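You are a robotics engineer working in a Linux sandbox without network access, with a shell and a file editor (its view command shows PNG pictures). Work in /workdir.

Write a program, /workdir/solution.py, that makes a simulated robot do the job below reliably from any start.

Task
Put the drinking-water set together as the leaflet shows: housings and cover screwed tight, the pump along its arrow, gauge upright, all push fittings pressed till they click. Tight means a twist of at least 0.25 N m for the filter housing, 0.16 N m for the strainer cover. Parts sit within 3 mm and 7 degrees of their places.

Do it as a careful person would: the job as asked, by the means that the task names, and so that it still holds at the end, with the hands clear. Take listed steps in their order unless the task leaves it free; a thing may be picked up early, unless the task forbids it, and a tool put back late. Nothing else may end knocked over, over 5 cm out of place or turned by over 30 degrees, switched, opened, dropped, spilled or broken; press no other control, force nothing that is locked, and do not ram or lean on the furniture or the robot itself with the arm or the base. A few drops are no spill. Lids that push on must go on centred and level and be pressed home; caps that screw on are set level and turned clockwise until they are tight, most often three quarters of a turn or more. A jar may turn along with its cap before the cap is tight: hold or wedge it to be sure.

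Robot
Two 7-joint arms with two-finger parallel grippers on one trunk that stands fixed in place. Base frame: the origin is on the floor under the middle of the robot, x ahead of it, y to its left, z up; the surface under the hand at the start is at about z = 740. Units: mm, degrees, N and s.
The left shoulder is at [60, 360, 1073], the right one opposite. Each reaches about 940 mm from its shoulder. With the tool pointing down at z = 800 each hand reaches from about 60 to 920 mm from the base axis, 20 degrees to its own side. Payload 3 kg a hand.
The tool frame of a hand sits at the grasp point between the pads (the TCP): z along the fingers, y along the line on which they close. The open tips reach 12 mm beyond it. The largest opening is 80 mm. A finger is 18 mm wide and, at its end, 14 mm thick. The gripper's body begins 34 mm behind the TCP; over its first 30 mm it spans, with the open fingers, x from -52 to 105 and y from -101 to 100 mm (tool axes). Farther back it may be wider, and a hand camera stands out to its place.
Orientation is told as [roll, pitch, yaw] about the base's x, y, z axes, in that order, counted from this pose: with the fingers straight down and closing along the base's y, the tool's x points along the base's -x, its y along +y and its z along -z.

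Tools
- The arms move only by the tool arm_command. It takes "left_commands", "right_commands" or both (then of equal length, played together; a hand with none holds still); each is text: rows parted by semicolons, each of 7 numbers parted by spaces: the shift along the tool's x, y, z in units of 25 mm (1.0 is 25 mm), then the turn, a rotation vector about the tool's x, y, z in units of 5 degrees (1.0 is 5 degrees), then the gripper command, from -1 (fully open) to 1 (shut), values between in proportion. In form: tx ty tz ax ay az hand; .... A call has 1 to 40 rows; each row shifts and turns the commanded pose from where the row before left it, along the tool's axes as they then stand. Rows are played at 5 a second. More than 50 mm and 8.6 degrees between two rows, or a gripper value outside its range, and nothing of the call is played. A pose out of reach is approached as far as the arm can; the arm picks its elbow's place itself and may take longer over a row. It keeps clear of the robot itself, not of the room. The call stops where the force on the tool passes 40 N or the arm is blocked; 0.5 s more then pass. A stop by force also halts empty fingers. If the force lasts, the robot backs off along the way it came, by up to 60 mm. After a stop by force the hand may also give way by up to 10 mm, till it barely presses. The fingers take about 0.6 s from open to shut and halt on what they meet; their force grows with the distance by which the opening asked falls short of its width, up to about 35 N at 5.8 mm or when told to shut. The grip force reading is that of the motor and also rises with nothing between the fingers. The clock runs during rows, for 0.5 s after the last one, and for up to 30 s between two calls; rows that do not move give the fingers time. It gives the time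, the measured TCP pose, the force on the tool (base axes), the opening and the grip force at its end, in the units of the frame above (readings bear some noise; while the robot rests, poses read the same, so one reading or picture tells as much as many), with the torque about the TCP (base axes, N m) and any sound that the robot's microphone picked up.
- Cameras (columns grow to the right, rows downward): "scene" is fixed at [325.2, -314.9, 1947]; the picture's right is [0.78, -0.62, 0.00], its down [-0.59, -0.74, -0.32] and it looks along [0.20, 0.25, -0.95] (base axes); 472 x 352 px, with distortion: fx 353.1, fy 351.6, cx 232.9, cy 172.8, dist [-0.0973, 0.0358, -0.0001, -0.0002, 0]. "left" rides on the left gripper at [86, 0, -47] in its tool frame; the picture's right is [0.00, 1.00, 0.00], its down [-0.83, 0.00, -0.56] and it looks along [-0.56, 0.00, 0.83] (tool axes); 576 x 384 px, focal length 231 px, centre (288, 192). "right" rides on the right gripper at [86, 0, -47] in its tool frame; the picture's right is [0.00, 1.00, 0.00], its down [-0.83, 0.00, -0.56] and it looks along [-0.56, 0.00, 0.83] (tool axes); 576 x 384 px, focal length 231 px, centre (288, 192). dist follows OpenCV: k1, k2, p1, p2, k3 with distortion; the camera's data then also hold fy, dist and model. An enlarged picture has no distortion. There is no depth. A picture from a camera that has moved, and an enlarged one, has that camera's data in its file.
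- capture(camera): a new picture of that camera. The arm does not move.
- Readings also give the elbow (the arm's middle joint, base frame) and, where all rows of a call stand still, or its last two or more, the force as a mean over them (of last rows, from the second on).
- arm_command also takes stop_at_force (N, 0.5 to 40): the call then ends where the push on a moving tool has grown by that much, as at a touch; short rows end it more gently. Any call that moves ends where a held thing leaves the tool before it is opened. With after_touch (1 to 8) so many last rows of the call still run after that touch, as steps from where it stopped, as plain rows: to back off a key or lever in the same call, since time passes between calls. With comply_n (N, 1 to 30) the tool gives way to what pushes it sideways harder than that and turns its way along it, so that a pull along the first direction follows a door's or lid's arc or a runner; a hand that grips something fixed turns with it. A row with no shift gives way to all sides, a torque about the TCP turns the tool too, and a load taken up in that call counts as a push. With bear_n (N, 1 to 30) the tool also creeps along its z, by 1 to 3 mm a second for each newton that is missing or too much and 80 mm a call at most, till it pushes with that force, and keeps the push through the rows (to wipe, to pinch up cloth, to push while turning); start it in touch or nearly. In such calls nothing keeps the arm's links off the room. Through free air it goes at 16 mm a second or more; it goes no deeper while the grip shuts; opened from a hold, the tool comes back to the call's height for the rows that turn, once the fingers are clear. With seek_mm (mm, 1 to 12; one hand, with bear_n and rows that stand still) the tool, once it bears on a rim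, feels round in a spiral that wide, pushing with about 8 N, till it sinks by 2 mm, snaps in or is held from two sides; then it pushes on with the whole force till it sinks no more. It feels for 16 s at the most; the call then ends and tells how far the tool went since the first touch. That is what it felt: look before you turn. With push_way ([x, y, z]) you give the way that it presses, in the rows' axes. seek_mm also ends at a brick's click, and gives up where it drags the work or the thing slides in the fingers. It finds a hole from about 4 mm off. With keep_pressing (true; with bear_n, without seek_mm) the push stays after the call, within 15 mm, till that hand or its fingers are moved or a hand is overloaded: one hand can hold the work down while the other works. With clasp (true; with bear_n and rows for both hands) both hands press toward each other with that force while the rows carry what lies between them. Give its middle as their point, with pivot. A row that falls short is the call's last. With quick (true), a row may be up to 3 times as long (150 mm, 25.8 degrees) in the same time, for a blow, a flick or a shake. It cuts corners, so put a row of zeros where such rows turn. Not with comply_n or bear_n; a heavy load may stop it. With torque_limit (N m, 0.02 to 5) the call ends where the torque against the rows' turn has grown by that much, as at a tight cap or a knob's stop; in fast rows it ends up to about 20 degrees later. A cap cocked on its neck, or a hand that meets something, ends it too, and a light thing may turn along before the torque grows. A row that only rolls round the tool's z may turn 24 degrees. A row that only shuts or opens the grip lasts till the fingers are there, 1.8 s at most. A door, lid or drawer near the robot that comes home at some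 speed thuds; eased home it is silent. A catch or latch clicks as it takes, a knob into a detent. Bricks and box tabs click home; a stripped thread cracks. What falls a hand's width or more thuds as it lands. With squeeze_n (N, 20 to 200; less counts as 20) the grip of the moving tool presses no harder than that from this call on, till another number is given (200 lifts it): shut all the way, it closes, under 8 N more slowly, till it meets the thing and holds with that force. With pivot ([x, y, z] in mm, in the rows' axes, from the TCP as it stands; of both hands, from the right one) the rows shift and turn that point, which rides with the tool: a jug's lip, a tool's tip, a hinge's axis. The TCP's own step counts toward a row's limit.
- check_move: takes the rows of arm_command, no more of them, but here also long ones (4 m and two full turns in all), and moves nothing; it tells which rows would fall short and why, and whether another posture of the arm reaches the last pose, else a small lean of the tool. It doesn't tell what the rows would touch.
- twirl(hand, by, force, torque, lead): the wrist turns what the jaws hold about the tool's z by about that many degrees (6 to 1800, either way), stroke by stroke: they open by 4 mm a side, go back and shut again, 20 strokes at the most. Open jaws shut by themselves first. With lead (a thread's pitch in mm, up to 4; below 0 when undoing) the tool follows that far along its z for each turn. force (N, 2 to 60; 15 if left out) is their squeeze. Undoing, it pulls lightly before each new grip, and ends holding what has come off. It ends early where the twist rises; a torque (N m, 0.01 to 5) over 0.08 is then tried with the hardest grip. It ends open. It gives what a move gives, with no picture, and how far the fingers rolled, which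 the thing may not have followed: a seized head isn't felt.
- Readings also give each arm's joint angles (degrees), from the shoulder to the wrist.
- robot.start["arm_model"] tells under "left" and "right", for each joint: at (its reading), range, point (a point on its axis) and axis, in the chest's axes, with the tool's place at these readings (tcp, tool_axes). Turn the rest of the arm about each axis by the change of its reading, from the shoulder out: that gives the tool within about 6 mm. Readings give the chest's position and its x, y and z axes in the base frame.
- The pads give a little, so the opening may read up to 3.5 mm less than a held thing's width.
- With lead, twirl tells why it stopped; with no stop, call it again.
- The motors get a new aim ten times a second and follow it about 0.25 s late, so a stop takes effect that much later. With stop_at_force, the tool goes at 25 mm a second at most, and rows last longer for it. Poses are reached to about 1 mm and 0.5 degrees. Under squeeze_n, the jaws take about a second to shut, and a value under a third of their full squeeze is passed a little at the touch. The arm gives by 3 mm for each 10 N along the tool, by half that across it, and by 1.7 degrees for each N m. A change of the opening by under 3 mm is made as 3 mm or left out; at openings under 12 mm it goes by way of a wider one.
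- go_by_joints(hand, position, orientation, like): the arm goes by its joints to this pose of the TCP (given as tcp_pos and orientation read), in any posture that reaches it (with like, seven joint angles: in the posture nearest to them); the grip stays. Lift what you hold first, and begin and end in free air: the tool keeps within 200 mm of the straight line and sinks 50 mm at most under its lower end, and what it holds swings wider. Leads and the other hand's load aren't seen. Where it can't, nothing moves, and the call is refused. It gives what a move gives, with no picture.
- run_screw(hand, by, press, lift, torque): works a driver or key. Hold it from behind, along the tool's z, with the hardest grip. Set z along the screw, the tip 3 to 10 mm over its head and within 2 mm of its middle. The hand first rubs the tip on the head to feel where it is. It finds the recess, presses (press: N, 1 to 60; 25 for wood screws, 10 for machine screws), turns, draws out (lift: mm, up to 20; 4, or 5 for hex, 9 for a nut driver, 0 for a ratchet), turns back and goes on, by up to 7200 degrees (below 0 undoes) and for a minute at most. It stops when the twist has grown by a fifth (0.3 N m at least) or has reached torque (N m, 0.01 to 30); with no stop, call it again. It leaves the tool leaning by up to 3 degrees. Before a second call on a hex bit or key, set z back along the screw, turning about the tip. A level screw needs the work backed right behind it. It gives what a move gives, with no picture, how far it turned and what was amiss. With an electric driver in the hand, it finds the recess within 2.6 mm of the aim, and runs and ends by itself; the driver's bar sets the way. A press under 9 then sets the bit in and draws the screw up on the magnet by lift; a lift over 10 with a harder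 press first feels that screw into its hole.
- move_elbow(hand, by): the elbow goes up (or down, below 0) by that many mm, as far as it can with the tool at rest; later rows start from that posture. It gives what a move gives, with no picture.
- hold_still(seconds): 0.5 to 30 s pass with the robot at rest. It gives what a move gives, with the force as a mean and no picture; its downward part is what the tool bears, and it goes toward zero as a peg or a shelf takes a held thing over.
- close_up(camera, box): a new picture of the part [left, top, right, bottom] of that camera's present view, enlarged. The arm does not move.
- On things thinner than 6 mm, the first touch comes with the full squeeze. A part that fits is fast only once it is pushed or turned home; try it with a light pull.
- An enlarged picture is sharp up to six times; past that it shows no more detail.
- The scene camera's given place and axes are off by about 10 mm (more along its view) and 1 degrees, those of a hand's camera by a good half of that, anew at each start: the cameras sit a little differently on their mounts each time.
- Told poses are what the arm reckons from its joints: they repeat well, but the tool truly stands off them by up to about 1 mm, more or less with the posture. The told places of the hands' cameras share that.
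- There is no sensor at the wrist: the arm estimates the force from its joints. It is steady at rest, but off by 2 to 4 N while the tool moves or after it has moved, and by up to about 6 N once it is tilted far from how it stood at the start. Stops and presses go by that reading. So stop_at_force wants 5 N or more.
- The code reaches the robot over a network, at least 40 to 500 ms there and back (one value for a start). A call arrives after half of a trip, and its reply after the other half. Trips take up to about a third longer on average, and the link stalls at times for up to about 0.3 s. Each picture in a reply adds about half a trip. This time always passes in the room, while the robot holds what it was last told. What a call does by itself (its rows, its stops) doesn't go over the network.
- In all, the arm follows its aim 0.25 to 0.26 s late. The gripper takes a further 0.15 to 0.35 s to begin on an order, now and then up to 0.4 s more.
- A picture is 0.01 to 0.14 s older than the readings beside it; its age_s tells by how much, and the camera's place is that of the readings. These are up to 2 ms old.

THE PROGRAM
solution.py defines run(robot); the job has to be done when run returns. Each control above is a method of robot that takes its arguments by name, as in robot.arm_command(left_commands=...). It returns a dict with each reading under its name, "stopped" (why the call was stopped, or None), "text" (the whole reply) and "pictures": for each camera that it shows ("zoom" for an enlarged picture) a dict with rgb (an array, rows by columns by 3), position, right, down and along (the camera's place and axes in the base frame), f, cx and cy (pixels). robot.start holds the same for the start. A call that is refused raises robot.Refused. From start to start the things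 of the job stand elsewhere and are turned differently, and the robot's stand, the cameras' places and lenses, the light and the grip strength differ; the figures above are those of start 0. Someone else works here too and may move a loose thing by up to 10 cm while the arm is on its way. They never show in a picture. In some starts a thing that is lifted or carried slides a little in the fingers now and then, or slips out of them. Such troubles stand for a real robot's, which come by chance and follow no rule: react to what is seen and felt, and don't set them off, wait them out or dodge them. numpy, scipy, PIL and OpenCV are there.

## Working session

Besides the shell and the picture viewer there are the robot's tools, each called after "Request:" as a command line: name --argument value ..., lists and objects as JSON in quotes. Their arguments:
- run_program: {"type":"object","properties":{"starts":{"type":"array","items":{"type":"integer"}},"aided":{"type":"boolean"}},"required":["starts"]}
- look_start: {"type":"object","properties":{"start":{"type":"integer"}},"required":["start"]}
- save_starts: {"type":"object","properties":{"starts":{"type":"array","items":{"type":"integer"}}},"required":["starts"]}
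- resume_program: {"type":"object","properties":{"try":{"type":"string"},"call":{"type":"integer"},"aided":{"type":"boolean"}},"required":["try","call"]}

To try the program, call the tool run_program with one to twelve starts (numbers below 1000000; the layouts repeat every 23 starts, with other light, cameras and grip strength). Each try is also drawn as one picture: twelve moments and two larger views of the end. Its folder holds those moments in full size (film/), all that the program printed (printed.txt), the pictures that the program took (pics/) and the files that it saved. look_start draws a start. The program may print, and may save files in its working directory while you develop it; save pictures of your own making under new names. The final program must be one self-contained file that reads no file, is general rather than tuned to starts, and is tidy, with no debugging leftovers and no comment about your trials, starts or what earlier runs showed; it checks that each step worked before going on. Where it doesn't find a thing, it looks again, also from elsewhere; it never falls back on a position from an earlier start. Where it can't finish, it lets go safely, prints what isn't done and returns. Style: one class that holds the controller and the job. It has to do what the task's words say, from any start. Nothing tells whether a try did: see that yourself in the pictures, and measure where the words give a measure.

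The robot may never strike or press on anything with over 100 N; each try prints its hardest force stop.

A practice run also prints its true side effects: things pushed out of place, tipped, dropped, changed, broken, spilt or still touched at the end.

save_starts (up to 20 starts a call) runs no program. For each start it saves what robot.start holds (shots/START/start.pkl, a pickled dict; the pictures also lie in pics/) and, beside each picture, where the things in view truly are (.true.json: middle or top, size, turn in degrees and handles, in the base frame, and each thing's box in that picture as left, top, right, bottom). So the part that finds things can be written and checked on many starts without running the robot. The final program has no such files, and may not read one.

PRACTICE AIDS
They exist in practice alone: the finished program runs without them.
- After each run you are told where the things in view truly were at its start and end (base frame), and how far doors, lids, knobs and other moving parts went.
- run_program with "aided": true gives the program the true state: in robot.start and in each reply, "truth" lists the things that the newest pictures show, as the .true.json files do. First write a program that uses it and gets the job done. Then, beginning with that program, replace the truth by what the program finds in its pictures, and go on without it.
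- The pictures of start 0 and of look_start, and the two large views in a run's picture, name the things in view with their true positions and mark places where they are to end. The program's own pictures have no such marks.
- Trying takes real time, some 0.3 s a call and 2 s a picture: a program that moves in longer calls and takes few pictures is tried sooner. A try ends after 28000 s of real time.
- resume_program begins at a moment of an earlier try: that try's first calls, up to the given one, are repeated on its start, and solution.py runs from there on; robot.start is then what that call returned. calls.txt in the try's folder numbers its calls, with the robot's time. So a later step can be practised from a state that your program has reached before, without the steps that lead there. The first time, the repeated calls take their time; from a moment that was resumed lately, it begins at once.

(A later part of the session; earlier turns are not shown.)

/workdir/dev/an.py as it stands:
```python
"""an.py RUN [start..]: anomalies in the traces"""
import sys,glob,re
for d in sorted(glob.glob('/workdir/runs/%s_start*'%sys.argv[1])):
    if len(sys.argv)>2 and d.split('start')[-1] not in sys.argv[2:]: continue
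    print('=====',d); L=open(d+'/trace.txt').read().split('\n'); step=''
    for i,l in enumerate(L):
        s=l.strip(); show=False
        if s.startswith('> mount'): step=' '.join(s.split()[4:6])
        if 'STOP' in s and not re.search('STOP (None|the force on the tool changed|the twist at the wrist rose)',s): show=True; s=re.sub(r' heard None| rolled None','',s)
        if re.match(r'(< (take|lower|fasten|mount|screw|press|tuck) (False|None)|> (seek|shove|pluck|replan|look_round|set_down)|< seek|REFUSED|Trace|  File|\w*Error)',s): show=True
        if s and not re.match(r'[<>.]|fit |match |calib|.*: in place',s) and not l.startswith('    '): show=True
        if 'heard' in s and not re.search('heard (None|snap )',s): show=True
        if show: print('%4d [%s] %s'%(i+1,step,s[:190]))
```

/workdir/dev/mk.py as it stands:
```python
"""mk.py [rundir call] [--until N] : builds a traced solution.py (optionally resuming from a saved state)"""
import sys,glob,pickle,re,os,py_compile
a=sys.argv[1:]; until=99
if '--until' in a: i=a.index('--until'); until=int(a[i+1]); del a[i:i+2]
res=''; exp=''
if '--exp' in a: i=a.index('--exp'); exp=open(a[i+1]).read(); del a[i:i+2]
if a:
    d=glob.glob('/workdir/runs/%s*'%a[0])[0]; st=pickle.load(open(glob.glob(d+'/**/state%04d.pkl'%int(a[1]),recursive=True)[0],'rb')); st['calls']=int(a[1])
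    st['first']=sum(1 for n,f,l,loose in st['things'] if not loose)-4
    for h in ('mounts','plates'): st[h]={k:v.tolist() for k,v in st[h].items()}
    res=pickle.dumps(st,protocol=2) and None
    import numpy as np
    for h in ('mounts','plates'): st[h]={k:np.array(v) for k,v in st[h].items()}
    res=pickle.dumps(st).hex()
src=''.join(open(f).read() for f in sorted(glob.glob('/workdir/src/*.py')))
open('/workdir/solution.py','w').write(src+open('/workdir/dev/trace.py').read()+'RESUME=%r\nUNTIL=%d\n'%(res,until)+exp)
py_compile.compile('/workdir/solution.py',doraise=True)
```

```bash
cd /workdir && cat src/70_job.py | sed -n 381,730p
```

```text
        tool = self.approach(leg, hold.opening)
        if tool is None:
            return False
        thing.faint = False
        self.line(backed_off(tool))
        self.settle(backed_off(tool))
        for _ in range(2):
            if not self.line(tool, 5, stop_at_force=9):
                self.settle(tool)
                break
        if is_near(tool, self.tool(), 3, 3):
            grip = hold.frame @ pose((inverse(tool) @ self.tool())[:3, 3] * (1, 0, 1))
            if hold.shut and self.is_over(thing, last_step(MESH), 11):
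                self.lift_off_strainer()
            self.jaws(hold.shut, squeeze_n=thing.sort.squeeze)
            if abs(self.read("grip_width") - hold.width + 1) < hold.leeway:
                self.held, thing.askew = Record(thing=thing, grip=grip, width=self.read("grip_width")), False
                self.travel(backed_off(self.tool(), 15), 5)
                return True
            self.jaws(hold.opening)
        thing.failed.append(tool)
        self.line(backed_off(self.tool()))
        return False

    def lift_off_strainer(self):
        """Draws a ring that has fallen round the strainer's head up over its wide foot, in a grip too wide to pinch that."""
        tool, head = self.tool(), carry(self.plates[self.hand], (*STRAINER, 0))
        tool = shifted(tool, ((head - tool[:3, 3]) @ tool[:3, 1]) * tool[:3, 1] * (1, 1, 0))
        self.line(tool, 3, stop_at_force=9)
        self.jaws(43.0, squeeze_n=RING.squeeze)
        self.line(shifted(tool, 14 * Z), 4)

    def check_hold(self, reach):
        """Corrects how the held thing sits in the fingers; gives the view, or None if the thing is gone."""
        thing, tool = self.held.thing, self.tool()
        sort, thing.frame = thing.sort, tool @ inverse(self.held.grip)
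        if self.read("grip_width") < self.held.width - 6:
            return None
        view = self.zoom(carry(thing.frame, sort.shape.middle) - reach / 2 * Z, 1.15 * sort.shape.reach + reach / 2 + 8, thing)
        squash = np.diag([1, self.held.width / (2 * sort.solids[0].half[0]) if sort is RING else 1, 1, 1])
        options = dict(axes=tool[:3, :3], pivot=tool[:3, 3])
        firm = fit_twins([view], sort, thing.frame @ squash, (1.2, 0.7, 1.2, 0.5, 1, 0.5), spans=(3, 2, 1.5), guesses=100, **options)
        slid = fit_part([view], sort, thing.frame @ squash, (6, 0.7, 6, 1, 8, 1), (14, 6, 3, 1.5), guesses=2000, **options)
        fit = (firm[0], slid, firm[-1])[np.argmax([firm[0].score, slid.score - 0.06, firm[-1].score - 0.04 - thing.lead])]
        if sort is RING and fit.score < 0.4:
            return None
        if fit.score > sort.plain:
            thing.frame = fit.frame @ inverse(squash)
            self.held.grip = inverse(thing.frame) @ tool
        return view

    def replan_held(self, leg, lay):
        sort = leg.thing.sort
        holds = [altered(leg.hold, frame=self.held.grip)] + sort.holds
        starting = np.where(np.arange(2 * len(holds)) == len(holds) * list(SIDES).index(self.hand), 0, np.inf)
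        new = plan_leg(self.others(leg.thing), sort, holds, starting, self.goal_of(leg.step), lay)
        if new is None:
            raise RuntimeError(f"the {sort.name} sits badly in the fingers")
        leg.hold, leg.last, leg.target = new.hold, new.last, new.target

    def bring(self, leg):
        """Carries a thing to its place or to a spot on the table; tells whether it is at its place."""
        thing, step, misses = leg.thing, leg.step, 0
        if not self.take(leg):
            return False
        for _ in range(8):
            hover = step.entry + 8 - step.release if leg.last else 20
            self.go(shifted(leg.target @ self.held.grip, hover * Z))
            view = self.check_hold(25)
            if view is None:
                raise RuntimeError(f"the {thing.sort.name} has slipped out")
            if not is_near(leg.hold.frame, self.held.grip, 5, 5):
                self.replan_held(leg, not leg.last)
                continue
            target = leg.target
            if leg.last:
                target = self.sight_seat(view, step, thing) @ inverse(self.plates["right"]) @ target
            short = (self.slip_on if leg.last and thing.sort is RING else self.lower)(target @ self.held.grip, hover, misses)
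            if short < 3 or not leg.last:
                thing.frame = target
                self.let_go(leg.hold.release)
                return leg.last
            self.line(shifted(target @ self.held.grip, hover * Z), 8)
            misses += 1
            if misses == 2 and thing.sort.shape.clear and short > 30:
                print(f"the {thing.sort.name} seems to be upside down")
                self.held.grip, thing.lead = thing.sort.twin @ self.held.grip, 0.2
                self.replan_held(leg, True)
            elif misses == 3:
                thing.doubts[leg.mode] += 6
                self.replan_held(leg, True)
        raise RuntimeError(f"the {thing.sort.name} can't be put down")

    def lower(self, tool, hover, feel=False):
        """Sets the held thing straight down and gives how far it fell short; with feel, it feels round for the way in."""
        self.settle(shifted(tool, hover * Z))
        if hover > 40 and not self.line(shifted(tool, 14 * Z), 4, stop_at_force=8):
            self.settle(shifted(tool, 14 * Z))
        for attempt in range(2):
            if attempt and feel:
                self.play(np.zeros((2, 6)), bear_n=8, seek_mm=4, push_way=(-self.tool()[2, :3]).tolist())
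            self.line(shifted(self.tool(), (tool[2, 3] - 3 - self.tool()[2, 3]) * Z), 2, stop_at_force=7)
            if self.tool()[2, 3] < tool[2, 3] + 3:
                break
        return self.tool()[2, 3] - tool[2, 3]

    def slip_on(self, tool, hover, feel):
        """Lowers a ring to just over its head, lets it grow nearly round there and guides it on; gives how far it fell short."""
        short = self.lower(shifted(tool, 11 * Z), hover - 11, feel)
        if short < 3:
            self.jaws(RING_EASED)
            self.line(shifted(tool, -3 * Z), 2, stop_at_force=7)
        return short

    def let_go(self, opening):
        """Opens the jaws and leaves. Beside a cup they sink a little first, which strips it off a pad that it clings to."""
        thing, tool, self.held = self.held.thing, self.tool(), None
        self.jaws(opening)
        if thing.sort.shape.clear:
            room = headroom(height_maps(self.others())[:1], hand_points(tool[None], opening)).item()
            self.line(shifted(tool, -np.clip(room - 2, 2, 8) * Z), 3, stop_at_force=9)
        self.line(backed_off(tool), 12)
        self.line(shifted(self.tool(), 25 * Z))

    def tuck(self, thing, step):
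        """Strokes a ring that hangs on its head down, one fingertip on its high side; tells whether it lies on the plate."""
        seat, yaws = thing.frame, np.arange(0, 360, 15)
        tools, tried = self.goal_of(step, step.seat) @ pose(17.5 * Z, about(2, yaws) @ DOWN), np.zeros(len(yaws))
        for attempt in range(12):
            view = self.zoom(seat[:3, 3], 50, thing)
            flat, hanging = fit_part([view], RING, seat, (1.5, 1.5, 1.5, 1, 1, 0.1)), fit_hanging(view, seat)
            if flat.score > max(0.38, hanging.score) and is_near(seat, flat.frame, 3, 4):
                return True
            if hanging.score < 0.38 and attempt > 2:
                break
            high = unit(-hanging.frame[:3, 2] * (1, 1, 0))
            number = self.go_to_best(tools, 47.0, self.others(thing), tried + 6 * np.abs(tools[:, :3, 0] @ high), above=35)
            tried[number] += 2
            tool = pose(seat[:3, 3] + 17.5 * Z - high, tools[number, :3, :3])
            self.settle(shifted(tool, 22 * Z))
            if self.line(shifted(tool, -2 * Z), 2, stop_at_force=9) and self.tool()[2, 3] > tool[2, 3] + 4:
                drag = [*(high @ tool[:3, :3] * 0.7 / 25), 0, 0, 0]
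                self.play(np.outer([0, 0, 1, 1, 1, 1, 0, 0, 0, -1, -1, -1, -1], drag), bear_n=16)
            self.jaws(54.0)
            self.line(shifted(tool, 50 * Z), 10)
        return False

    def screw(self, thing, step):
        """Turns a housing or the cover down till it is tight, coming anew if the hand is thrown off; tells whether it is."""
        hold, yaws, turned = thing.sort.holds[0], np.arange(0, 360, 10), 0.0
        tools, opening = self.goal_of(step) @ pose(axes=about(2, yaws)) @ hold.frame, hold.width + 18.0
        lowest = shifted(tools, (step.seat - step.release) * Z)
        free = headroom(height_maps(self.others(thing), filled=thing)[:1], hand_points(lowest, opening))[0] > 0
        arcs = np.array([np.abs(wrap(yaws[~free] - yaw)).min(initial=110) - 10 for yaw in yaws])
        seventh = np.array([posture(hand, lowest).joints[:, 6] for hand in SIDES])
        arcs = np.minimum(arcs, np.minimum(seventh - LIMITS[0, 6], LIMITS[1, 6] - seventh) - 35)
        extras = np.where(arcs >= 20, -arcs / 15, np.inf)
        for _ in range(5):
            number = self.go_to_best(lowest, opening, self.others(thing), extras, above=55)
            extras[:, number] += 1
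            arc = arcs[list(SIDES).index(self.hand), number]
            plate = self.sight_seat(self.zoom(carry(self.plates[self.hand], (*step.at, 20)), 110, thing), step, thing)
            top = plate @ inverse(self.plates["right"]) @ tools[number] @ pose(axes=turn(-arc * Z))
            turned, tight = self.wind(thing, step, top, 2 * arc, turned)
            self.ease_out(55)
            if tight and turned > 0.8 * step.turns:
                return True
        return False

    def wind(self, thing, step, top, stroke, turned):
        """Comes down round a cup and turns it stroke by stroke, following its thread; gives its whole turn and whether it is tight."""
        def start():
            return shifted(top, -THREAD_PITCH * min(turned, step.turns) / 360 * Z)

        opening = self.openings[self.hand]
        self.line(shifted(start(), 40 * Z))
        self.line(start(), 5, stop_at_force=9)
        while turned < 2 * step.turns and is_near(start(), self.tool(), 4, 3):
            self.settle(start())
            stopped = self.call("twirl", hand=self.hand, by=float(stroke), force=15, torque=step.torque, lead=THREAD_PITCH)
            rolled, self.openings[self.hand] = self.now.get("fingers rolled", 0), float(self.read("grip_width"))
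            turned += rolled
            caught = norm((self.tool() - top)[:2, 3]) > 3.5 and not self.rock_loose(thing, top, opening - 6)
            if self.openings[self.hand] < opening - 5 and not caught:
                self.jaws(opening)
            if caught or "torque asked" in str(stopped) or rolled < 3:
                return turned, "torque asked" in str(stopped)
            self.play(np.tile([0, 0, 0, 0, 0, -rolled / 50], (10, 1)))
            self.line(start())
        return turned, False

    def rock_loose(self, thing, top, opening):
        """Rocks the hand, toward where it has more room, till a pad that clings to a cup comes off; tells whether it did."""
        self.jaws(opening)
        tilted = self.tool() @ pose(axes=about(1, np.array([-12, 12])))
        side = (-1, 1)[headroom(height_maps(self.others(thing))[:1], hand_points(tilted, opening)).argmax()]
        for angle in (9, 14, 20):
            if self.play(np.outer([side] * angle + [-side] * angle, [0, 0, 0, 0, 0.2, 0])):
                break
            if norm((self.tool() - top)[:2, 3]) < 2.5:
                return True
        return False

    def press(self, thing, step):
        """Presses a fitting home with the shut fingertips; tells whether it clicked."""
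        leans = [np.eye(3)] + [turn(tilt * axis) for tilt in (6, 12, 20) for axis in (X, -X, Y, -Y)]
        axes = np.array([turn(yaw * Z) @ DOWN @ lean for yaw in range(0, 360, 15) for lean in leans])
        tilts = angle_between(axes[:, :, 2], -Z)
        for point in thing.sort.presses * 2:
            if self.clicks:
                break
            top = carry(self.goal_of(step, step.seat), point)
            tools = pose(top - 12.3 * axes[:, :, 2], axes)
            clear = headroom(height_maps([thing])[:1], hand_points(shifted(tools, 9 * Z), 0))[0] > 0
            tool = tools[self.go_to_best(tools, 0.0, self.others(thing), np.where(clear, tilts / 6, np.inf), above=20)]
            plate = self.sight_seat(self.zoom(top - 25 * Z, 70, thing), step, thing)
            tool = plate @ inverse(self.plates["right"]) @ tool
            self.settle(shifted(tool, 15 * Z))
            sound = self.line(shifted(tool, -8 * Z), 2, stop_at_force=6)
            for force in (16, 24, 30):
                if sound and not self.clicks:
                    stopped = self.play(np.zeros((8, 6)), bear_n=force, push_way=(-self.tool()[2, :3]).tolist())
                    sound = not stopped and self.read("grip_width") < 0.5
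            if not sound:
                self.jaws(24.0)
            self.ease_out(25)
            if not sound:
                break
        return self.clicks > 0

    # ------------------------------------------------------------ the job

    def carry_out(self, move):
        """Makes a move and tells whether the thing is now at its place; one that fell over that place and isn't found is taken to be."""
        try:
            return move.act(move)
        except RuntimeError as mishap:
            print(mishap)
        self.play(np.zeros((3, 6)))
        if self.held and self.check_hold(25):
            move.thing.doubts[move.mode] += 4
            self.set_down()
            return False
        self.held = None
        self.seek(move.thing)
        if move.last and self.is_over(move.thing, move.step, 20 if move.thing.lost else 5):
            move.thing.frame = move.target
            return True
        return False

    def set_down(self):
        """Puts the held thing on the table as it is."""
        thing, axes = self.held.thing, (self.tool() @ inverse(self.held.grip))[:3, :3]
        opening = min(80.0, float(self.held.width) + (38 if thing.sort is RING else 16))
        tools = lay_poses(height_maps(self.others(thing)), altered(thing.sort, rests=[axes], spins=1)) @ self.held.grip
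        tools = shifted(tools, max(0, TABLE + 2 - hand_points(tools[:1], opening)[..., 2].min()) * Z)
        self.lower(tools[self.go_to_best(tools, opening, self.others(thing), self.own_hand(), above=45)], 45)
        thing.frame = self.tool() @ inverse(self.held.grip)
        self.let_go(opening)

    def clear_the_back(self):
        """Brings forward the parts that the growing set would shut in."""
        fixed = [thing for thing in self.others() if not thing.loose]
        for thing in sorted((thing for thing in self.others() if thing.loose), key=lambda thing: -thing.sort.shape.reach):
            step = last_step(thing.sort)
            for _ in range(7):
                if thing.lost or pick_cost(fixed + self.built_before(step), thing) < min(pick_cost(fixed, thing), 20) + 1.5:
                    break
                move = self.next_move([thing], step, lay=True)
                if move is None:
                    break
                self.carry_out(move)

    def fasten(self, thing, step):
        """Makes a part fast that was let go at its place; tells whether it is, or gives None if it has to be taken again."""
        thing.sort = step.sort
        seat = thing.frame = shifted(thing.frame, (step.landing - step.release) * Z)
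        seen = step.finish in (None, "press") and self.measure(thing, (1.5, 1.5, 1.5, 1, 1, 2))
        if seen and not is_near(seat, thing.frame, 4, 5):
            return None
        if getattr(self, step.finish)(thing, step) if step.finish else seen:
            return True
        self.seek(thing)
        if thing.lost or self.is_over(thing, step, 5):
            return step.finish is None and not thing.lost
        return None

    def fetch(self, step):
        """Makes the next move toward a step; gives the part if it is then at its place. A ring that has fallen round a head stays there."""
        things = [thing for thing in self.things if thing.sort.name == step.sort.name and thing.loose]
        if step.sort is RING:
            for thing in things:
                if self.is_over(thing, step, 5):
                    thing.frame = self.goal_of(step)
                    return thing
            things = [thing for thing in things if not any(self.is_over(thing, other, 5) for other in STEPS if other.sort is RING)]
        for sought in [None] + things:
            if sought:
                self.seek(sought)
            move = self.next_move([thing for thing in things if not thing.lost], step)
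            if move:
                return move.thing if self.carry_out(move) else None
        raise RuntimeError(f"there is no way to fetch the {step.sort.name}")

    def mount(self, step):
        """Does one step of the leaflet; tells whether it is sure to be done."""
        for _ in range(14):
            self.clicks = 0
            thing = self.fetch(step)
            done = thing and self.fasten(thing, step)
            if done is not None:
                thing.frame, thing.loose, thing.lost = self.goal_of(step, step.seat), False, False
                return done
        raise RuntimeError(f"the {step.sort.name} can't be brought to its place")

    def run(self):
        undone = list(STEPS)
        try:
            self.survey()
            self.clear_the_back()
            for step in STEPS:
                if self.mount(step):
                    undone = [other for other in undone if other is not step]
                    print(f"{step.sort.name}: in place")
        except (RuntimeError, self.robot.Refused) as trouble:
            print(f"stopped: {trouble}")
        self.withdraw()
        print("not done: " + ", ".join(step.sort.name for step in undone) if undone else "the set is together")

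    def withdraw(self):
        """Sets down what the hand still holds and takes the hand away."""
        try:
            self.ease_out(25)
            if self.held:
                self.set_down()
            self.go(PARKS[self.hand])
        except (RuntimeError, self.robot.Refused) as trouble:
            print(f"the hand stays where it is: {trouble}")


def run(robot):
    Assembler(robot).run()
```

```bash
cd /workdir && python3 dev/mk.py && tail -5 solution.py | cut -c1-200
```

```text
    print('cpu %.0f calls %d' % (_time.process_time(), _N[0]))
_wrap('slip_on', None, lambda s, r, tool, *a: 'off %s w %s' % ((s.tool() - tool)[:3, 3], s.read('grip_width')))
_wrap('rock_loose', lambda s, *a: '', lambda s, r, *a: r)
RESUME=''
UNTIL=99
```

Request:
run_program --starts '[134,133,137,115,116,117,118,119]'

```text
start 134: the program ran to its end; ended at 1895 s after 880 calls; force stops 0; side effects: none; picture: runs/078_start134/film.png
truly, at the start (base frame, mm): seal ring middle [575.0, 188.0, 750.0], turned -94.0 degrees; white cartridge middle [778.0, -179.0, 775.0], turned 65.0 degrees; seal ring middle [665.0, 182.0, 750.0], turned -94.0 degrees; black cartridge middle [479.0, 207.0, 775.0], turned 172.0 degrees; seal ring middle [755.0, 177.0, 750.0], turned -94.0 degrees; orange cartridge middle [481.0, -149.0, 775.0], turned 53.0 degrees; strainer mesh middle [734.0, 76.0, 757.0], turned 101.0 degrees; filter housing middle [784.0, -432.0, 768.0], turned 156.0 degrees; filter housing middle [740.0, -671.0, 768.0], turned -73.0 degrees; filter housing middle [434.0, -30.0, 768.0], turned 173.0 degrees; strainer cover middle [709.0, 12.0, 760.0], turned 123.0 degrees; water pump middle [695.0, -552.0, 765.0], turned -85.0 degrees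; link pipe middle [471.0, -371.0, 748.0], turned 149.0 degrees; blue hose tail middle [652.0, -442.0, 752.0], turned -77.0 degrees; link pipe middle [443.0, -586.0, 748.0], turned 75.0 degrees; green hose tail middle [808.0, -373.0, 749.0], turned -13.0 degrees
truly, at the end (base frame, mm): seal ring middle [711.0, -338.0, 766.0], turned 142.0 degrees; white cartridge middle [711.0, -162.0, 819.0], turned 95.0 degrees; seal ring middle [712.0, -163.0, 766.0], turned -125.0 degrees; black cartridge middle [712.0, -250.0, 819.0], turned 123.0 degrees; seal ring middle [713.0, -251.0, 766.0], turned -123.0 degrees; orange cartridge middle [713.0, -338.0, 819.0], turned 61.0 degrees; strainer mesh middle [626.0, -114.0, 795.0], turned 5.0 degrees; filter housing middle [712.0, -250.0, 821.0], turned -58.0 degrees; filter housing middle [712.0, -338.0, 822.0], turned -88.0 degrees; filter housing middle [712.0, -162.0, 821.0], turned -62.0 degrees; strainer cover middle [625.0, -113.0, 792.0], turned 106.0 degrees; water pump middle [625.0, -250.0, 789.0], turned -90.0 degrees; link pipe middle [625.0, -306.0, 820.0], turned 90.0 degrees; blue hose tail middle [712.0, -98.0, 794.0], turned 23.0 degrees; link pipe middle [625.0, -195.0, 820.0], turned 90.0 degrees; green hose tail middle [712.0, -402.0, 794.0], turned 120.0 degrees
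looking for the blue hose tail
looking for the blue hose tail
looking for the blue hose tail
looking for the green hose tail
looking for the green hose tail
the set is together
cpu 257 calls 880

start 133: the program ran to its end; ended at 1777 s after 785 calls; force stops 1, the hardest at 40 N; side effects: none; picture: runs/078_start133/film.png
truly, at the start (base frame, mm): seal ring middle [529.0, 300.0, 750.0], turned -103.0 degrees; white cartridge middle [720.0, 431.0, 775.0], turned 85.0 degrees; seal ring middle [617.0, 279.0, 750.0], turned -103.0 degrees; black cartridge middle [367.0, 158.0, 775.0], turned -157.0 degrees; seal ring middle [704.0, 258.0, 750.0], turned -103.0 degrees; orange cartridge middle [932.0, 355.0, 775.0], turned 107.0 degrees; strainer mesh middle [503.0, 99.0, 757.0], turned -11.0 degrees; filter housing middle [540.0, -202.0, 768.0], turned -94.0 degrees; filter housing middle [866.0, -531.0, 768.0], turned -39.0 degrees; filter housing middle [802.0, 18.0, 768.0], turned -91.0 degrees; strainer cover middle [803.0, 236.0, 760.0], turned -12.0 degrees; water pump middle [748.0, -441.0, 765.0], turned -119.0 degrees; link pipe middle [351.0, -381.0, 748.0], turned 137.0 degrees; blue hose tail middle [788.0, -276.0, 749.0], turned -86.0 degrees; link pipe middle [654.0, -572.0, 748.0], turned -18.0 degrees; green hose tail middle [466.0, -349.0, 749.0], turned 76.0 degrees
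truly, at the end (base frame, mm): seal ring middle [712.0, 38.0, 766.0], turned -168.0 degrees; white cartridge middle [712.0, 38.0, 819.0], turned 56.0 degrees; seal ring middle [713.0, -139.0, 766.0], turned 61.0 degrees; black cartridge middle [713.0, -50.0, 819.0], turned 73.0 degrees; seal ring middle [712.0, -51.0, 766.0], turned 118.0 degrees; orange cartridge middle [712.0, -138.0, 819.0], turned 109.0 degrees; strainer mesh middle [625.0, 88.0, 795.0], turned -3.0 degrees; filter housing middle [712.0, -138.0, 821.0], turned -136.0 degrees; filter housing middle [712.0, 38.0, 821.0], turned -138.0 degrees; filter housing middle [712.0, -50.0, 821.0], turned 141.0 degrees; strainer cover middle [625.0, 87.0, 792.0], turned 91.0 degrees; water pump middle [625.0, -50.0, 789.0], turned -90.0 degrees; link pipe middle [625.0, 5.0, 820.0], turned 90.0 degrees; blue hose tail middle [712.0, 102.0, 794.0], turned -21.0 degrees; link pipe middle [625.0, -106.0, 820.0], turned 90.0 degrees; green hose tail middle [712.0, -202.0, 794.0], turned -167.0 degrees
the arm was stopped: stopped in row 4 (left hand): the held thing left the tool; the commanded pose is now the measured one
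looking for the filter housing
the set is together
cpu 107 calls 785

start 137: the program ran to its end; ended at 1549 s after 773 calls; force stops 0; side effects: wf bowl on the floor; picture: runs/078_start137/film.png
truly, at the start (base frame, mm): seal ring middle [569.0, 282.0, 750.0], turned -99.0 degrees; white cartridge middle [591.0, 69.0, 775.0], turned -102.0 degrees; seal ring middle [658.0, 268.0, 750.0], turned -99.0 degrees; black cartridge middle [657.0, 352.0, 775.0], turned 21.0 degrees; seal ring middle [747.0, 254.0, 750.0], turned -99.0 degrees; orange cartridge middle [535.0, -104.0, 775.0], turned -86.0 degrees; strainer mesh middle [581.0, -25.0, 757.0], turned 2.0 degrees; filter housing middle [773.0, -496.0, 768.0], turned -104.0 degrees; filter housing middle [953.0, -495.0, 768.0], turned 12.0 degrees; filter housing middle [920.0, 216.0, 768.0], turned -176.0 degrees; strainer cover middle [875.0, -72.0, 760.0], turned 7.0 degrees; water pump middle [833.0, -392.0, 765.0], turned 37.0 degrees; link pipe middle [854.0, -225.0, 748.0], turned -64.0 degrees; blue hose tail middle [416.0, -404.0, 749.0], turned 67.0 degrees; link pipe middle [617.0, -313.0, 748.0], turned -78.0 degrees; green hose tail middle [491.0, -454.0, 749.0], turned -144.0 degrees
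truly, at the end (base frame, mm): seal ring middle [763.0, -239.0, 766.0], turned -135.0 degrees; white cartridge middle [762.0, -62.0, 819.0], turned -133.0 degrees; seal ring middle [762.0, -151.0, 766.0], turned 147.0 degrees; black cartridge middle [762.0, -151.0, 819.0], turned -154.0 degrees; seal ring middle [763.0, -63.0, 766.0], turned 67.0 degrees; orange cartridge middle [762.0, -239.0, 819.0], turned -109.0 degrees; strainer mesh middle [449.0, 9.0, 751.0], turned -180.0 degrees; filter housing middle [762.0, -150.0, 821.0], turned -121.0 degrees; filter housing middle [762.0, -62.0, 821.0], turned -121.0 degrees; filter housing middle [920.0, 216.0, 768.0], turned -176.0 degrees; water pump middle [551.0, 81.0, 765.0], turned 0.0 degrees; link pipe middle [440.0, 201.0, 748.0], turned 90.0 degrees; blue hose tail middle [416.0, -404.0, 749.0], turned 67.0 degrees; link pipe middle [411.0, 60.0, 748.0], turned 30.0 degrees; green hose tail middle [491.0, -454.0, 749.0], turned -144.0 degrees; pressure gauge middle [667.0, -672.0, 760.0], turned 50.0 degrees
the arm was stopped: stopped (right hand): the held thing left the tool; the commanded pose is now the measured one
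looking for the strainer cover
the arm was stopped: stopped in row 3 (left hand): the held thing left the tool; the commanded pose is now the measured one
looking for the seal ring
looking for the strainer cover
the arm was stopped: stopped in row 3 (right hand): the held thing left the tool; the commanded pose is now the measured one
looking for the strainer mesh
the arm was stopped: stopped in row 4 (right hand): the held thing left the tool; the commanded pose is now the measured one
looking for the strainer mesh
stopped: the filter housing can't be brought to its place
not done: filter housing, strainer mesh, strainer cover, pump, link pipe, link pipe, blue hose tail, green hose tail, gauge
cpu 415 calls 773

start 115: the program ran to its end; ended at 1694 s after 877 calls; force stops 0; side effects: none; picture: runs/078_start115/film.png
truly, at the start (base frame, mm): seal ring middle [522.0, 329.0, 750.0], turned -96.0 degrees; white cartridge middle [604.0, 225.0, 775.0], turned -85.0 degrees; seal ring middle [612.0, 319.0, 750.0], turned -96.0 degrees; black cartridge middle [384.0, 249.0, 775.0], turned -12.0 degrees; seal ring middle [701.0, 309.0, 750.0], turned -96.0 degrees; orange cartridge middle [819.0, 322.0, 775.0], turned -74.0 degrees; strainer mesh middle [583.0, 463.0, 757.0], turned 6.0 degrees; filter housing middle [918.0, -346.0, 768.0], turned 166.0 degrees; filter housing middle [815.0, -208.0, 768.0], turned -89.0 degrees; filter housing middle [466.0, 149.0, 768.0], turned 35.0 degrees; strainer cover middle [528.0, -16.0, 760.0], turned -29.0 degrees; water pump middle [715.0, -421.0, 765.0], turned -146.0 degrees; link pipe middle [449.0, -337.0, 748.0], turned -78.0 degrees; blue hose tail middle [456.0, -80.0, 749.0],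 turned 45.0 degrees; link pipe middle [890.0, -476.0, 748.0], turned 110.0 degrees; green hose tail middle [817.0, -488.0, 749.0], turned 60.0 degrees
truly, at the end (base frame, mm): seal ring middle [712.0, 37.0, 766.0], turned -167.0 degrees; white cartridge middle [712.0, 38.0, 819.0], turned -90.0 degrees; seal ring middle [713.0, -49.0, 766.0], turned 122.0 degrees; black cartridge middle [713.0, -50.0, 819.0], turned -152.0 degrees; seal ring middle [713.0, -138.0, 766.0], turned 74.0 degrees; orange cartridge middle [713.0, -138.0, 819.0], turned -149.0 degrees; strainer mesh middle [625.0, 87.0, 795.0], turned -39.0 degrees; filter housing middle [712.0, -138.0, 821.0], turned -83.0 degrees; filter housing middle [712.0, -50.0, 821.0], turned -49.0 degrees; filter housing middle [712.0, 38.0, 822.0], turned 76.0 degrees; strainer cover middle [625.0, 87.0, 792.0], turned 90.0 degrees; water pump middle [625.0, -50.0, 789.0], turned -90.0 degrees; link pipe middle [625.0, 5.0, 820.0], turned 90.0 degrees; blue hose tail middle [712.0, 102.0, 794.0], turned -14.0 degrees; link pipe middle [625.0, -106.0, 820.0], turned 90.0 degrees; green hose tail middle [712.0, -202.0, 794.0], turned -130.0 degrees
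looking for the green hose tail
the set is together
cpu 98 calls 877

start 116: the program ran to its end; ended at 1638 s after 770 calls; force stops 0; side effects: none; picture: runs/078_start116/film.png
truly, at the start (base frame, mm): seal ring middle [564.0, 360.0, 750.0], turned -104.0 degrees; white cartridge middle [521.0, -33.0, 775.0], turned -39.0 degrees; seal ring middle [651.0, 338.0, 750.0], turned -104.0 degrees; black cartridge middle [657.0, 172.0, 775.0], turned -168.0 degrees; seal ring middle [738.0, 315.0, 750.0], turned -104.0 degrees; orange cartridge middle [523.0, 68.0, 775.0], turned 119.0 degrees; strainer mesh middle [827.0, 278.0, 757.0], turned 40.0 degrees; filter housing middle [797.0, -226.0, 768.0], turned 49.0 degrees; filter housing middle [740.0, -538.0, 768.0], turned 88.0 degrees; filter housing middle [764.0, 163.0, 768.0], turned -162.0 degrees; strainer cover middle [575.0, 204.0, 760.0], turned -115.0 degrees; water pump middle [851.0, -485.0, 765.0], turned -174.0 degrees; link pipe middle [514.0, -238.0, 748.0], turned 122.0 degrees; blue hose tail middle [806.0, -332.0, 749.0], turned -98.0 degrees; link pipe middle [702.0, -404.0, 748.0], turned 16.0 degrees; green hose tail middle [437.0, -349.0, 749.0], turned 107.0 degrees
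truly, at the end (base frame, mm): seal ring middle [711.0, -188.0, 766.0], turned 57.0 degrees; white cartridge middle [712.0, -12.0, 819.0], turned -23.0 degrees; seal ring middle [713.0, -100.0, 766.0], turned 98.0 degrees; black cartridge middle [712.0, -100.0, 819.0], turned 64.0 degrees; seal ring middle [712.0, -12.0, 766.0], turned -160.0 degrees; orange cartridge middle [712.0, -188.0, 819.0], turned 84.0 degrees; strainer mesh middle [625.0, 37.0, 795.0], turned 19.0 degrees; filter housing middle [712.0, -188.0, 821.0], turned -59.0 degrees; filter housing middle [712.0, -12.0, 821.0], turned -61.0 degrees; filter housing middle [712.0, -100.0, 821.0], turned -73.0 degrees; strainer cover middle [625.0, 37.0, 792.0], turned 78.0 degrees; water pump middle [625.0, -100.0, 789.0], turned -90.0 degrees; link pipe middle [625.0, -156.0, 820.0], turned 90.0 degrees; blue hose tail middle [712.0, 52.0, 794.0], turned -13.0 degrees; link pipe middle [625.0, -45.0, 820.0], turned 90.0 degrees; green hose tail middle [712.0, -252.0, 794.0], turned -165.0 degrees
the set is together
cpu 107 calls 770

start 117: the program ran to its end; ended at 1678 s after 842 calls; force stops 0; side effects: none; picture: runs/078_start117/film.png
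truly, at the start (base frame, mm): seal ring middle [632.0, 368.0, 750.0], turned -84.0 degrees; white cartridge middle [418.0, 268.0, 775.0], turned -25.0 degrees; seal ring middle [721.0, 377.0, 750.0], turned -84.0 degrees; black cartridge middle [513.0, 27.0, 775.0], turned -31.0 degrees; seal ring middle [811.0, 386.0, 750.0], turned -84.0 degrees; orange cartridge middle [547.0, 213.0, 775.0], turned 63.0 degrees; strainer mesh middle [542.0, 97.0, 757.0], turned -147.0 degrees; filter housing middle [819.0, -36.0, 768.0], turned -147.0 degrees; filter housing middle [829.0, -244.0, 768.0], turned 55.0 degrees; filter housing middle [788.0, 212.0, 768.0], turned 46.0 degrees; strainer cover middle [785.0, 67.0, 760.0], turned -3.0 degrees; water pump middle [453.0, -173.0, 765.0], turned -152.0 degrees; link pipe middle [852.0, -377.0, 748.0], turned -113.0 degrees; blue hose tail middle [544.0, -225.0, 749.0], turned -48.0 degrees; link pipe middle [741.0, -389.0, 748.0], turned 137.0 degrees; green hose tail middle [426.0, -305.0, 749.0], turned 40.0 degrees
truly, at the end (base frame, mm): seal ring middle [712.0, 37.0, 766.0], turned -141.0 degrees; white cartridge middle [712.0, 38.0, 819.0], turned -107.0 degrees; seal ring middle [712.0, -139.0, 766.0], turned 58.0 degrees; black cartridge middle [713.0, -50.0, 819.0], turned -123.0 degrees; seal ring middle [711.0, -51.0, 766.0], turned -171.0 degrees; orange cartridge middle [713.0, -138.0, 819.0], turned -88.0 degrees; strainer mesh middle [626.0, 87.0, 795.0], turned -63.0 degrees; filter housing middle [712.0, 38.0, 821.0], turned -146.0 degrees; filter housing middle [712.0, -50.0, 822.0], turned -57.0 degrees; filter housing middle [712.0, -138.0, 821.0], turned -166.0 degrees; strainer cover middle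 [625.0, 87.0, 792.0], turned 114.0 degrees; water pump middle [625.0, -50.0, 789.0], turned -90.0 degrees; link pipe middle [625.0, 5.0, 820.0], turned 90.0 degrees; blue hose tail middle [712.0, 102.0, 794.0], turned -19.0 degrees; link pipe middle [625.0, -106.0, 820.0], turned 90.0 degrees; green hose tail middle [712.0, -202.0, 794.0], turned -166.0 degrees
looking for the link pipe
the set is together
cpu 101 calls 842

start 118: the program ran to its end; ended at 1837 s after 993 calls; force stops 0; side effects: none; picture: runs/078_start118/film.png
truly, at the start (base frame, mm): seal ring middle [504.0, 277.0, 750.0], turned -94.0 degrees; white cartridge middle [783.0, 74.0, 775.0], turned 47.0 degrees; seal ring middle [593.0, 270.0, 750.0], turned -94.0 degrees; black cartridge middle [885.0, 61.0, 775.0], turned -104.0 degrees; seal ring middle [683.0, 264.0, 750.0], turned -94.0 degrees; orange cartridge middle [588.0, 370.0, 775.0], turned -143.0 degrees; strainer mesh middle [832.0, -19.0, 757.0], turned -96.0 degrees; filter housing middle [727.0, -426.0, 768.0], turned -162.0 degrees; filter housing middle [931.0, -503.0, 768.0], turned -98.0 degrees; filter housing middle [526.0, 164.0, 768.0], turned -157.0 degrees; strainer cover middle [504.0, 24.0, 760.0], turned -138.0 degrees; water pump middle [442.0, -488.0, 765.0], turned 123.0 degrees; link pipe middle [472.0, -266.0, 748.0], turned -47.0 degrees; blue hose tail middle [802.0, -218.0, 749.0], turned 119.0 degrees; link pipe middle [806.0, -310.0, 748.0], turned 92.0 degrees; green hose tail middle [376.0, -380.0, 749.0], turned 124.0 degrees
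truly, at the end (base frame, mm): seal ring middle [711.0, -238.0, 766.0], turned 127.0 degrees; white cartridge middle [712.0, -63.0, 819.0], turned 30.0 degrees; seal ring middle [712.0, -151.0, 766.0], turned 88.0 degrees; black cartridge middle [712.0, -150.0, 819.0], turned -65.0 degrees; seal ring middle [712.0, -62.0, 766.0], turned 139.0 degrees; orange cartridge middle [712.0, -239.0, 819.0], turned 30.0 degrees; strainer mesh middle [626.0, -14.0, 795.0], turned 141.0 degrees; filter housing middle [712.0, -150.0, 821.0], turned -68.0 degrees; filter housing middle [712.0, -238.0, 821.0], turned -40.0 degrees; filter housing middle [712.0, -62.0, 821.0], turned 89.0 degrees; strainer cover middle [625.0, -13.0, 792.0], turned 91.0 degrees; water pump middle [625.0, -150.0, 789.0], turned -90.0 degrees; link pipe middle [625.0, -95.0, 820.0], turned 90.0 degrees; blue hose tail middle [712.0, 2.0, 794.0], turned -15.0 degrees; link pipe middle [625.0, -206.0, 820.0], turned 90.0 degrees; green hose tail middle [712.0, -302.0, 794.0], turned -164.0 degrees
the set is together
cpu 123 calls 993

start 119: the program ran to its end; ended at 1607 s after 873 calls; force stops 0; side effects: none; picture: runs/078_start119/film.png
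truly, at the start (base frame, mm): seal ring middle [617.0, 395.0, 750.0], turned -86.0 degrees; white cartridge middle [504.0, 344.0, 775.0], turned 174.0 degrees; seal ring middle [707.0, 401.0, 750.0], turned -86.0 degrees; black cartridge middle [481.0, -42.0, 775.0], turned 144.0 degrees; seal ring middle [797.0, 407.0, 750.0], turned -86.0 degrees; orange cartridge middle [774.0, 115.0, 775.0], turned 66.0 degrees; strainer mesh middle [687.0, 284.0, 757.0], turned -107.0 degrees; filter housing middle [875.0, -382.0, 768.0], turned -104.0 degrees; filter housing middle [762.0, -288.0, 768.0], turned 3.0 degrees; filter housing middle [866.0, 267.0, 768.0], turned 36.0 degrees; strainer cover middle [541.0, 0.0, 760.0], turned 89.0 degrees; water pump middle [710.0, -511.0, 765.0], turned 84.0 degrees; link pipe middle [445.0, -287.0, 748.0], turned 172.0 degrees; blue hose tail middle [787.0, -542.0, 749.0], turned 7.0 degrees; link pipe middle [689.0, -380.0, 748.0], turned 124.0 degrees; green hose tail middle [573.0, -182.0, 749.0], turned 164.0 degrees
truly, at the end (base frame, mm): seal ring middle [712.0, -139.0, 766.0], turned 52.0 degrees; white cartridge middle [713.0, 38.0, 819.0], turned 58.0 degrees; seal ring middle [712.0, 39.0, 766.0], turned -171.0 degrees; black cartridge middle [713.0, -50.0, 819.0], turned 87.0 degrees; seal ring middle [713.0, -51.0, 766.0], turned -154.0 degrees; orange cartridge middle [713.0, -138.0, 819.0], turned 38.0 degrees; strainer mesh middle [625.0, 88.0, 795.0], turned -123.0 degrees; filter housing middle [712.0, -138.0, 821.0], turned -63.0 degrees; filter housing middle [712.0, -50.0, 821.0], turned -62.0 degrees; filter housing middle [712.0, 38.0, 821.0], turned 48.0 degrees; strainer cover middle [625.0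, 87.0, 792.0], turned 75.0 degrees; water pump middle [625.0, -50.0, 789.0], turned -90.0 degrees; link pipe middle [625.0, 5.0, 820.0], turned 90.0 degrees; blue hose tail middle [712.0, 102.0, 794.0], turned -16.0 degrees; link pipe middle [625.0, -106.0, 820.0], turned 90.0 degrees; green hose tail middle [712.0, -202.0, 794.0], turned -165.0 degrees
the arm was stopped: stopped in row 4 (left hand): the held thing left the tool; the commanded pose is now the measured one
looking for the filter housing
the set is together
cpu 99 calls 873
```

```bash
cd /workdir; ls runs/078_start137 | head -20; python3 dev/an.py 078 137 | cut -c1-200 | head -90
```

```text
calls.txt
f016_1.jpg
f017_2.jpg
f017_3.jpg
f018_10.jpg
f018_11.jpg
f018_4.jpg
f018_5.jpg
f018_6.jpg
f018_7.jpg
f018_8.jpg
f018_9.jpg
f023_12.jpg
f024_13.jpg
f024_14.jpg
f024_15.jpg
f025_16.jpg
f026_17.jpg
f027_18.jpg
f028_19.jpg
===== /workdir/runs/078_start137
  65 [] . go_by_joints {} c=71 t=147.2 tcp [422.6  60.1 879.5] F [-2.9 -1.5  0.9] w 0.0 STOP the held thing left the tool; the commanded pose
  66 [] the arm was stopped: stopped (right hand): the held thing left the tool; the commanded pose is now the measured one
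  67 [] . arm_command {} c=72 t=148.4 tcp [422.7  60.3 879.3] F [-2.6 -0.5  1. ] w 0.0 heard thud, thud, thud rolled None STOP None
  68 [] > seek t=148 c=72 strainer cover
  69 [] looking for the strainer cover
  70 [] > look_round t=148 c=72 [386.8  59.2 740. ]
  72 [] > look_round t=156 c=78 [626.9  84.5 760. ]
  77 [] < seek False [891.4 182.  787.3] ax[-6. 98. 17.] yaw104
 124 [2 seal] . arm_command {} c=173 t=318.8 tcp [657.6 267.6 763.8] F [1.9 0.3 0.9] w 35.7 STOP the held thing left the tool; the commanded pose
 125 [2 seal] the arm was stopped: stopped in row 3 (left hand): the held thing left the tool; the commanded pose is now the measured one
 128 [2 seal] > set_down t=320 c=175
 133 [2 seal] > seek t=348 c=193 seal ring
 134 [2 seal] looking for the seal ring
 135 [2 seal] > look_round t=348 c=193 [439.2 340.5 740. ]
 138 [2 seal] < seek False [439.8 341.  740. ] ax[ -0.  -0. 100.] yaw10
 139 [2 seal] < take False [439.8 341.  740. ] ax[ -0.  -0. 100.] yaw10 w 79.8
 228 [6 filter] REFUSED go_by_joints it found no way there; nothing moved
 293 [8 filter] > seek t=899 c=489 strainer cover
 294 [8 filter] looking for the strainer cover
 295 [8 filter] > look_round t=899 c=489 [891.4 182.  740. ]
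 300 [8 filter] < seek False [888.9 205.7 740.3] ax[  0.   0. 100.] yaw-5
 301 [8 filter] < take False [888.9 205.7 740.3] ax[  0.   0. 100.] yaw-5 w 80.0
 348 [8 filter] . arm_command {} c=602 t=1158.6 tcp [579.6  19.7 806.4] F [-0.4 -1.5 -0.9] w 10.4 STOP the held thing left the tool; the commanded pose
 349 [8 filter] the arm was stopped: stopped in row 3 (right hand): the held thing left the tool; the commanded pose is now the measured one
 350 [8 filter] > seek t=1160 c=603 strainer mesh
 351 [8 filter] looking for the strainer mesh
 352 [8 filter] > look_round t=1160 c=603 [579.7  20.  740. ]
 354 [8 filter] < seek False [579.6  19.3 740. ] ax[ -0.   0. 100.] yaw59
 359 [8 filter] . arm_command {} c=620 t=1205.7 tcp [580.8  19.6 786.7] F [-1.4 -1.5  0.8] w 5.5 STOP the held thing left the tool; the commanded pose
 360 [8 filter] the arm was stopped: stopped in row 4 (right hand): the held thing left the tool; the commanded pose is now the measured one
 361 [8 filter] > seek t=1207 c=621 strainer mesh
 362 [8 filter] looking for the strainer mesh
 363 [8 filter] > look_round t=1207 c=621 [580.9  19.7 740. ]
 365 [8 filter] < seek False [574.1  -5.  751.4] ax[80. 60. -0.] yaw-144
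 368 [8 filter] < take False [573.   -6.3 751.5] ax[90. 43. -0.] yaw-153 w 30.7
 446 [8 filter] stopped: the filter housing can't be brought to its place
 447 [8 filter] not done: filter housing, strainer mesh, strainer cover, pump, link pipe, link pipe, blue hose tail, green hose tail, gauge
 448 [8 filter] cpu 415 calls 773
```

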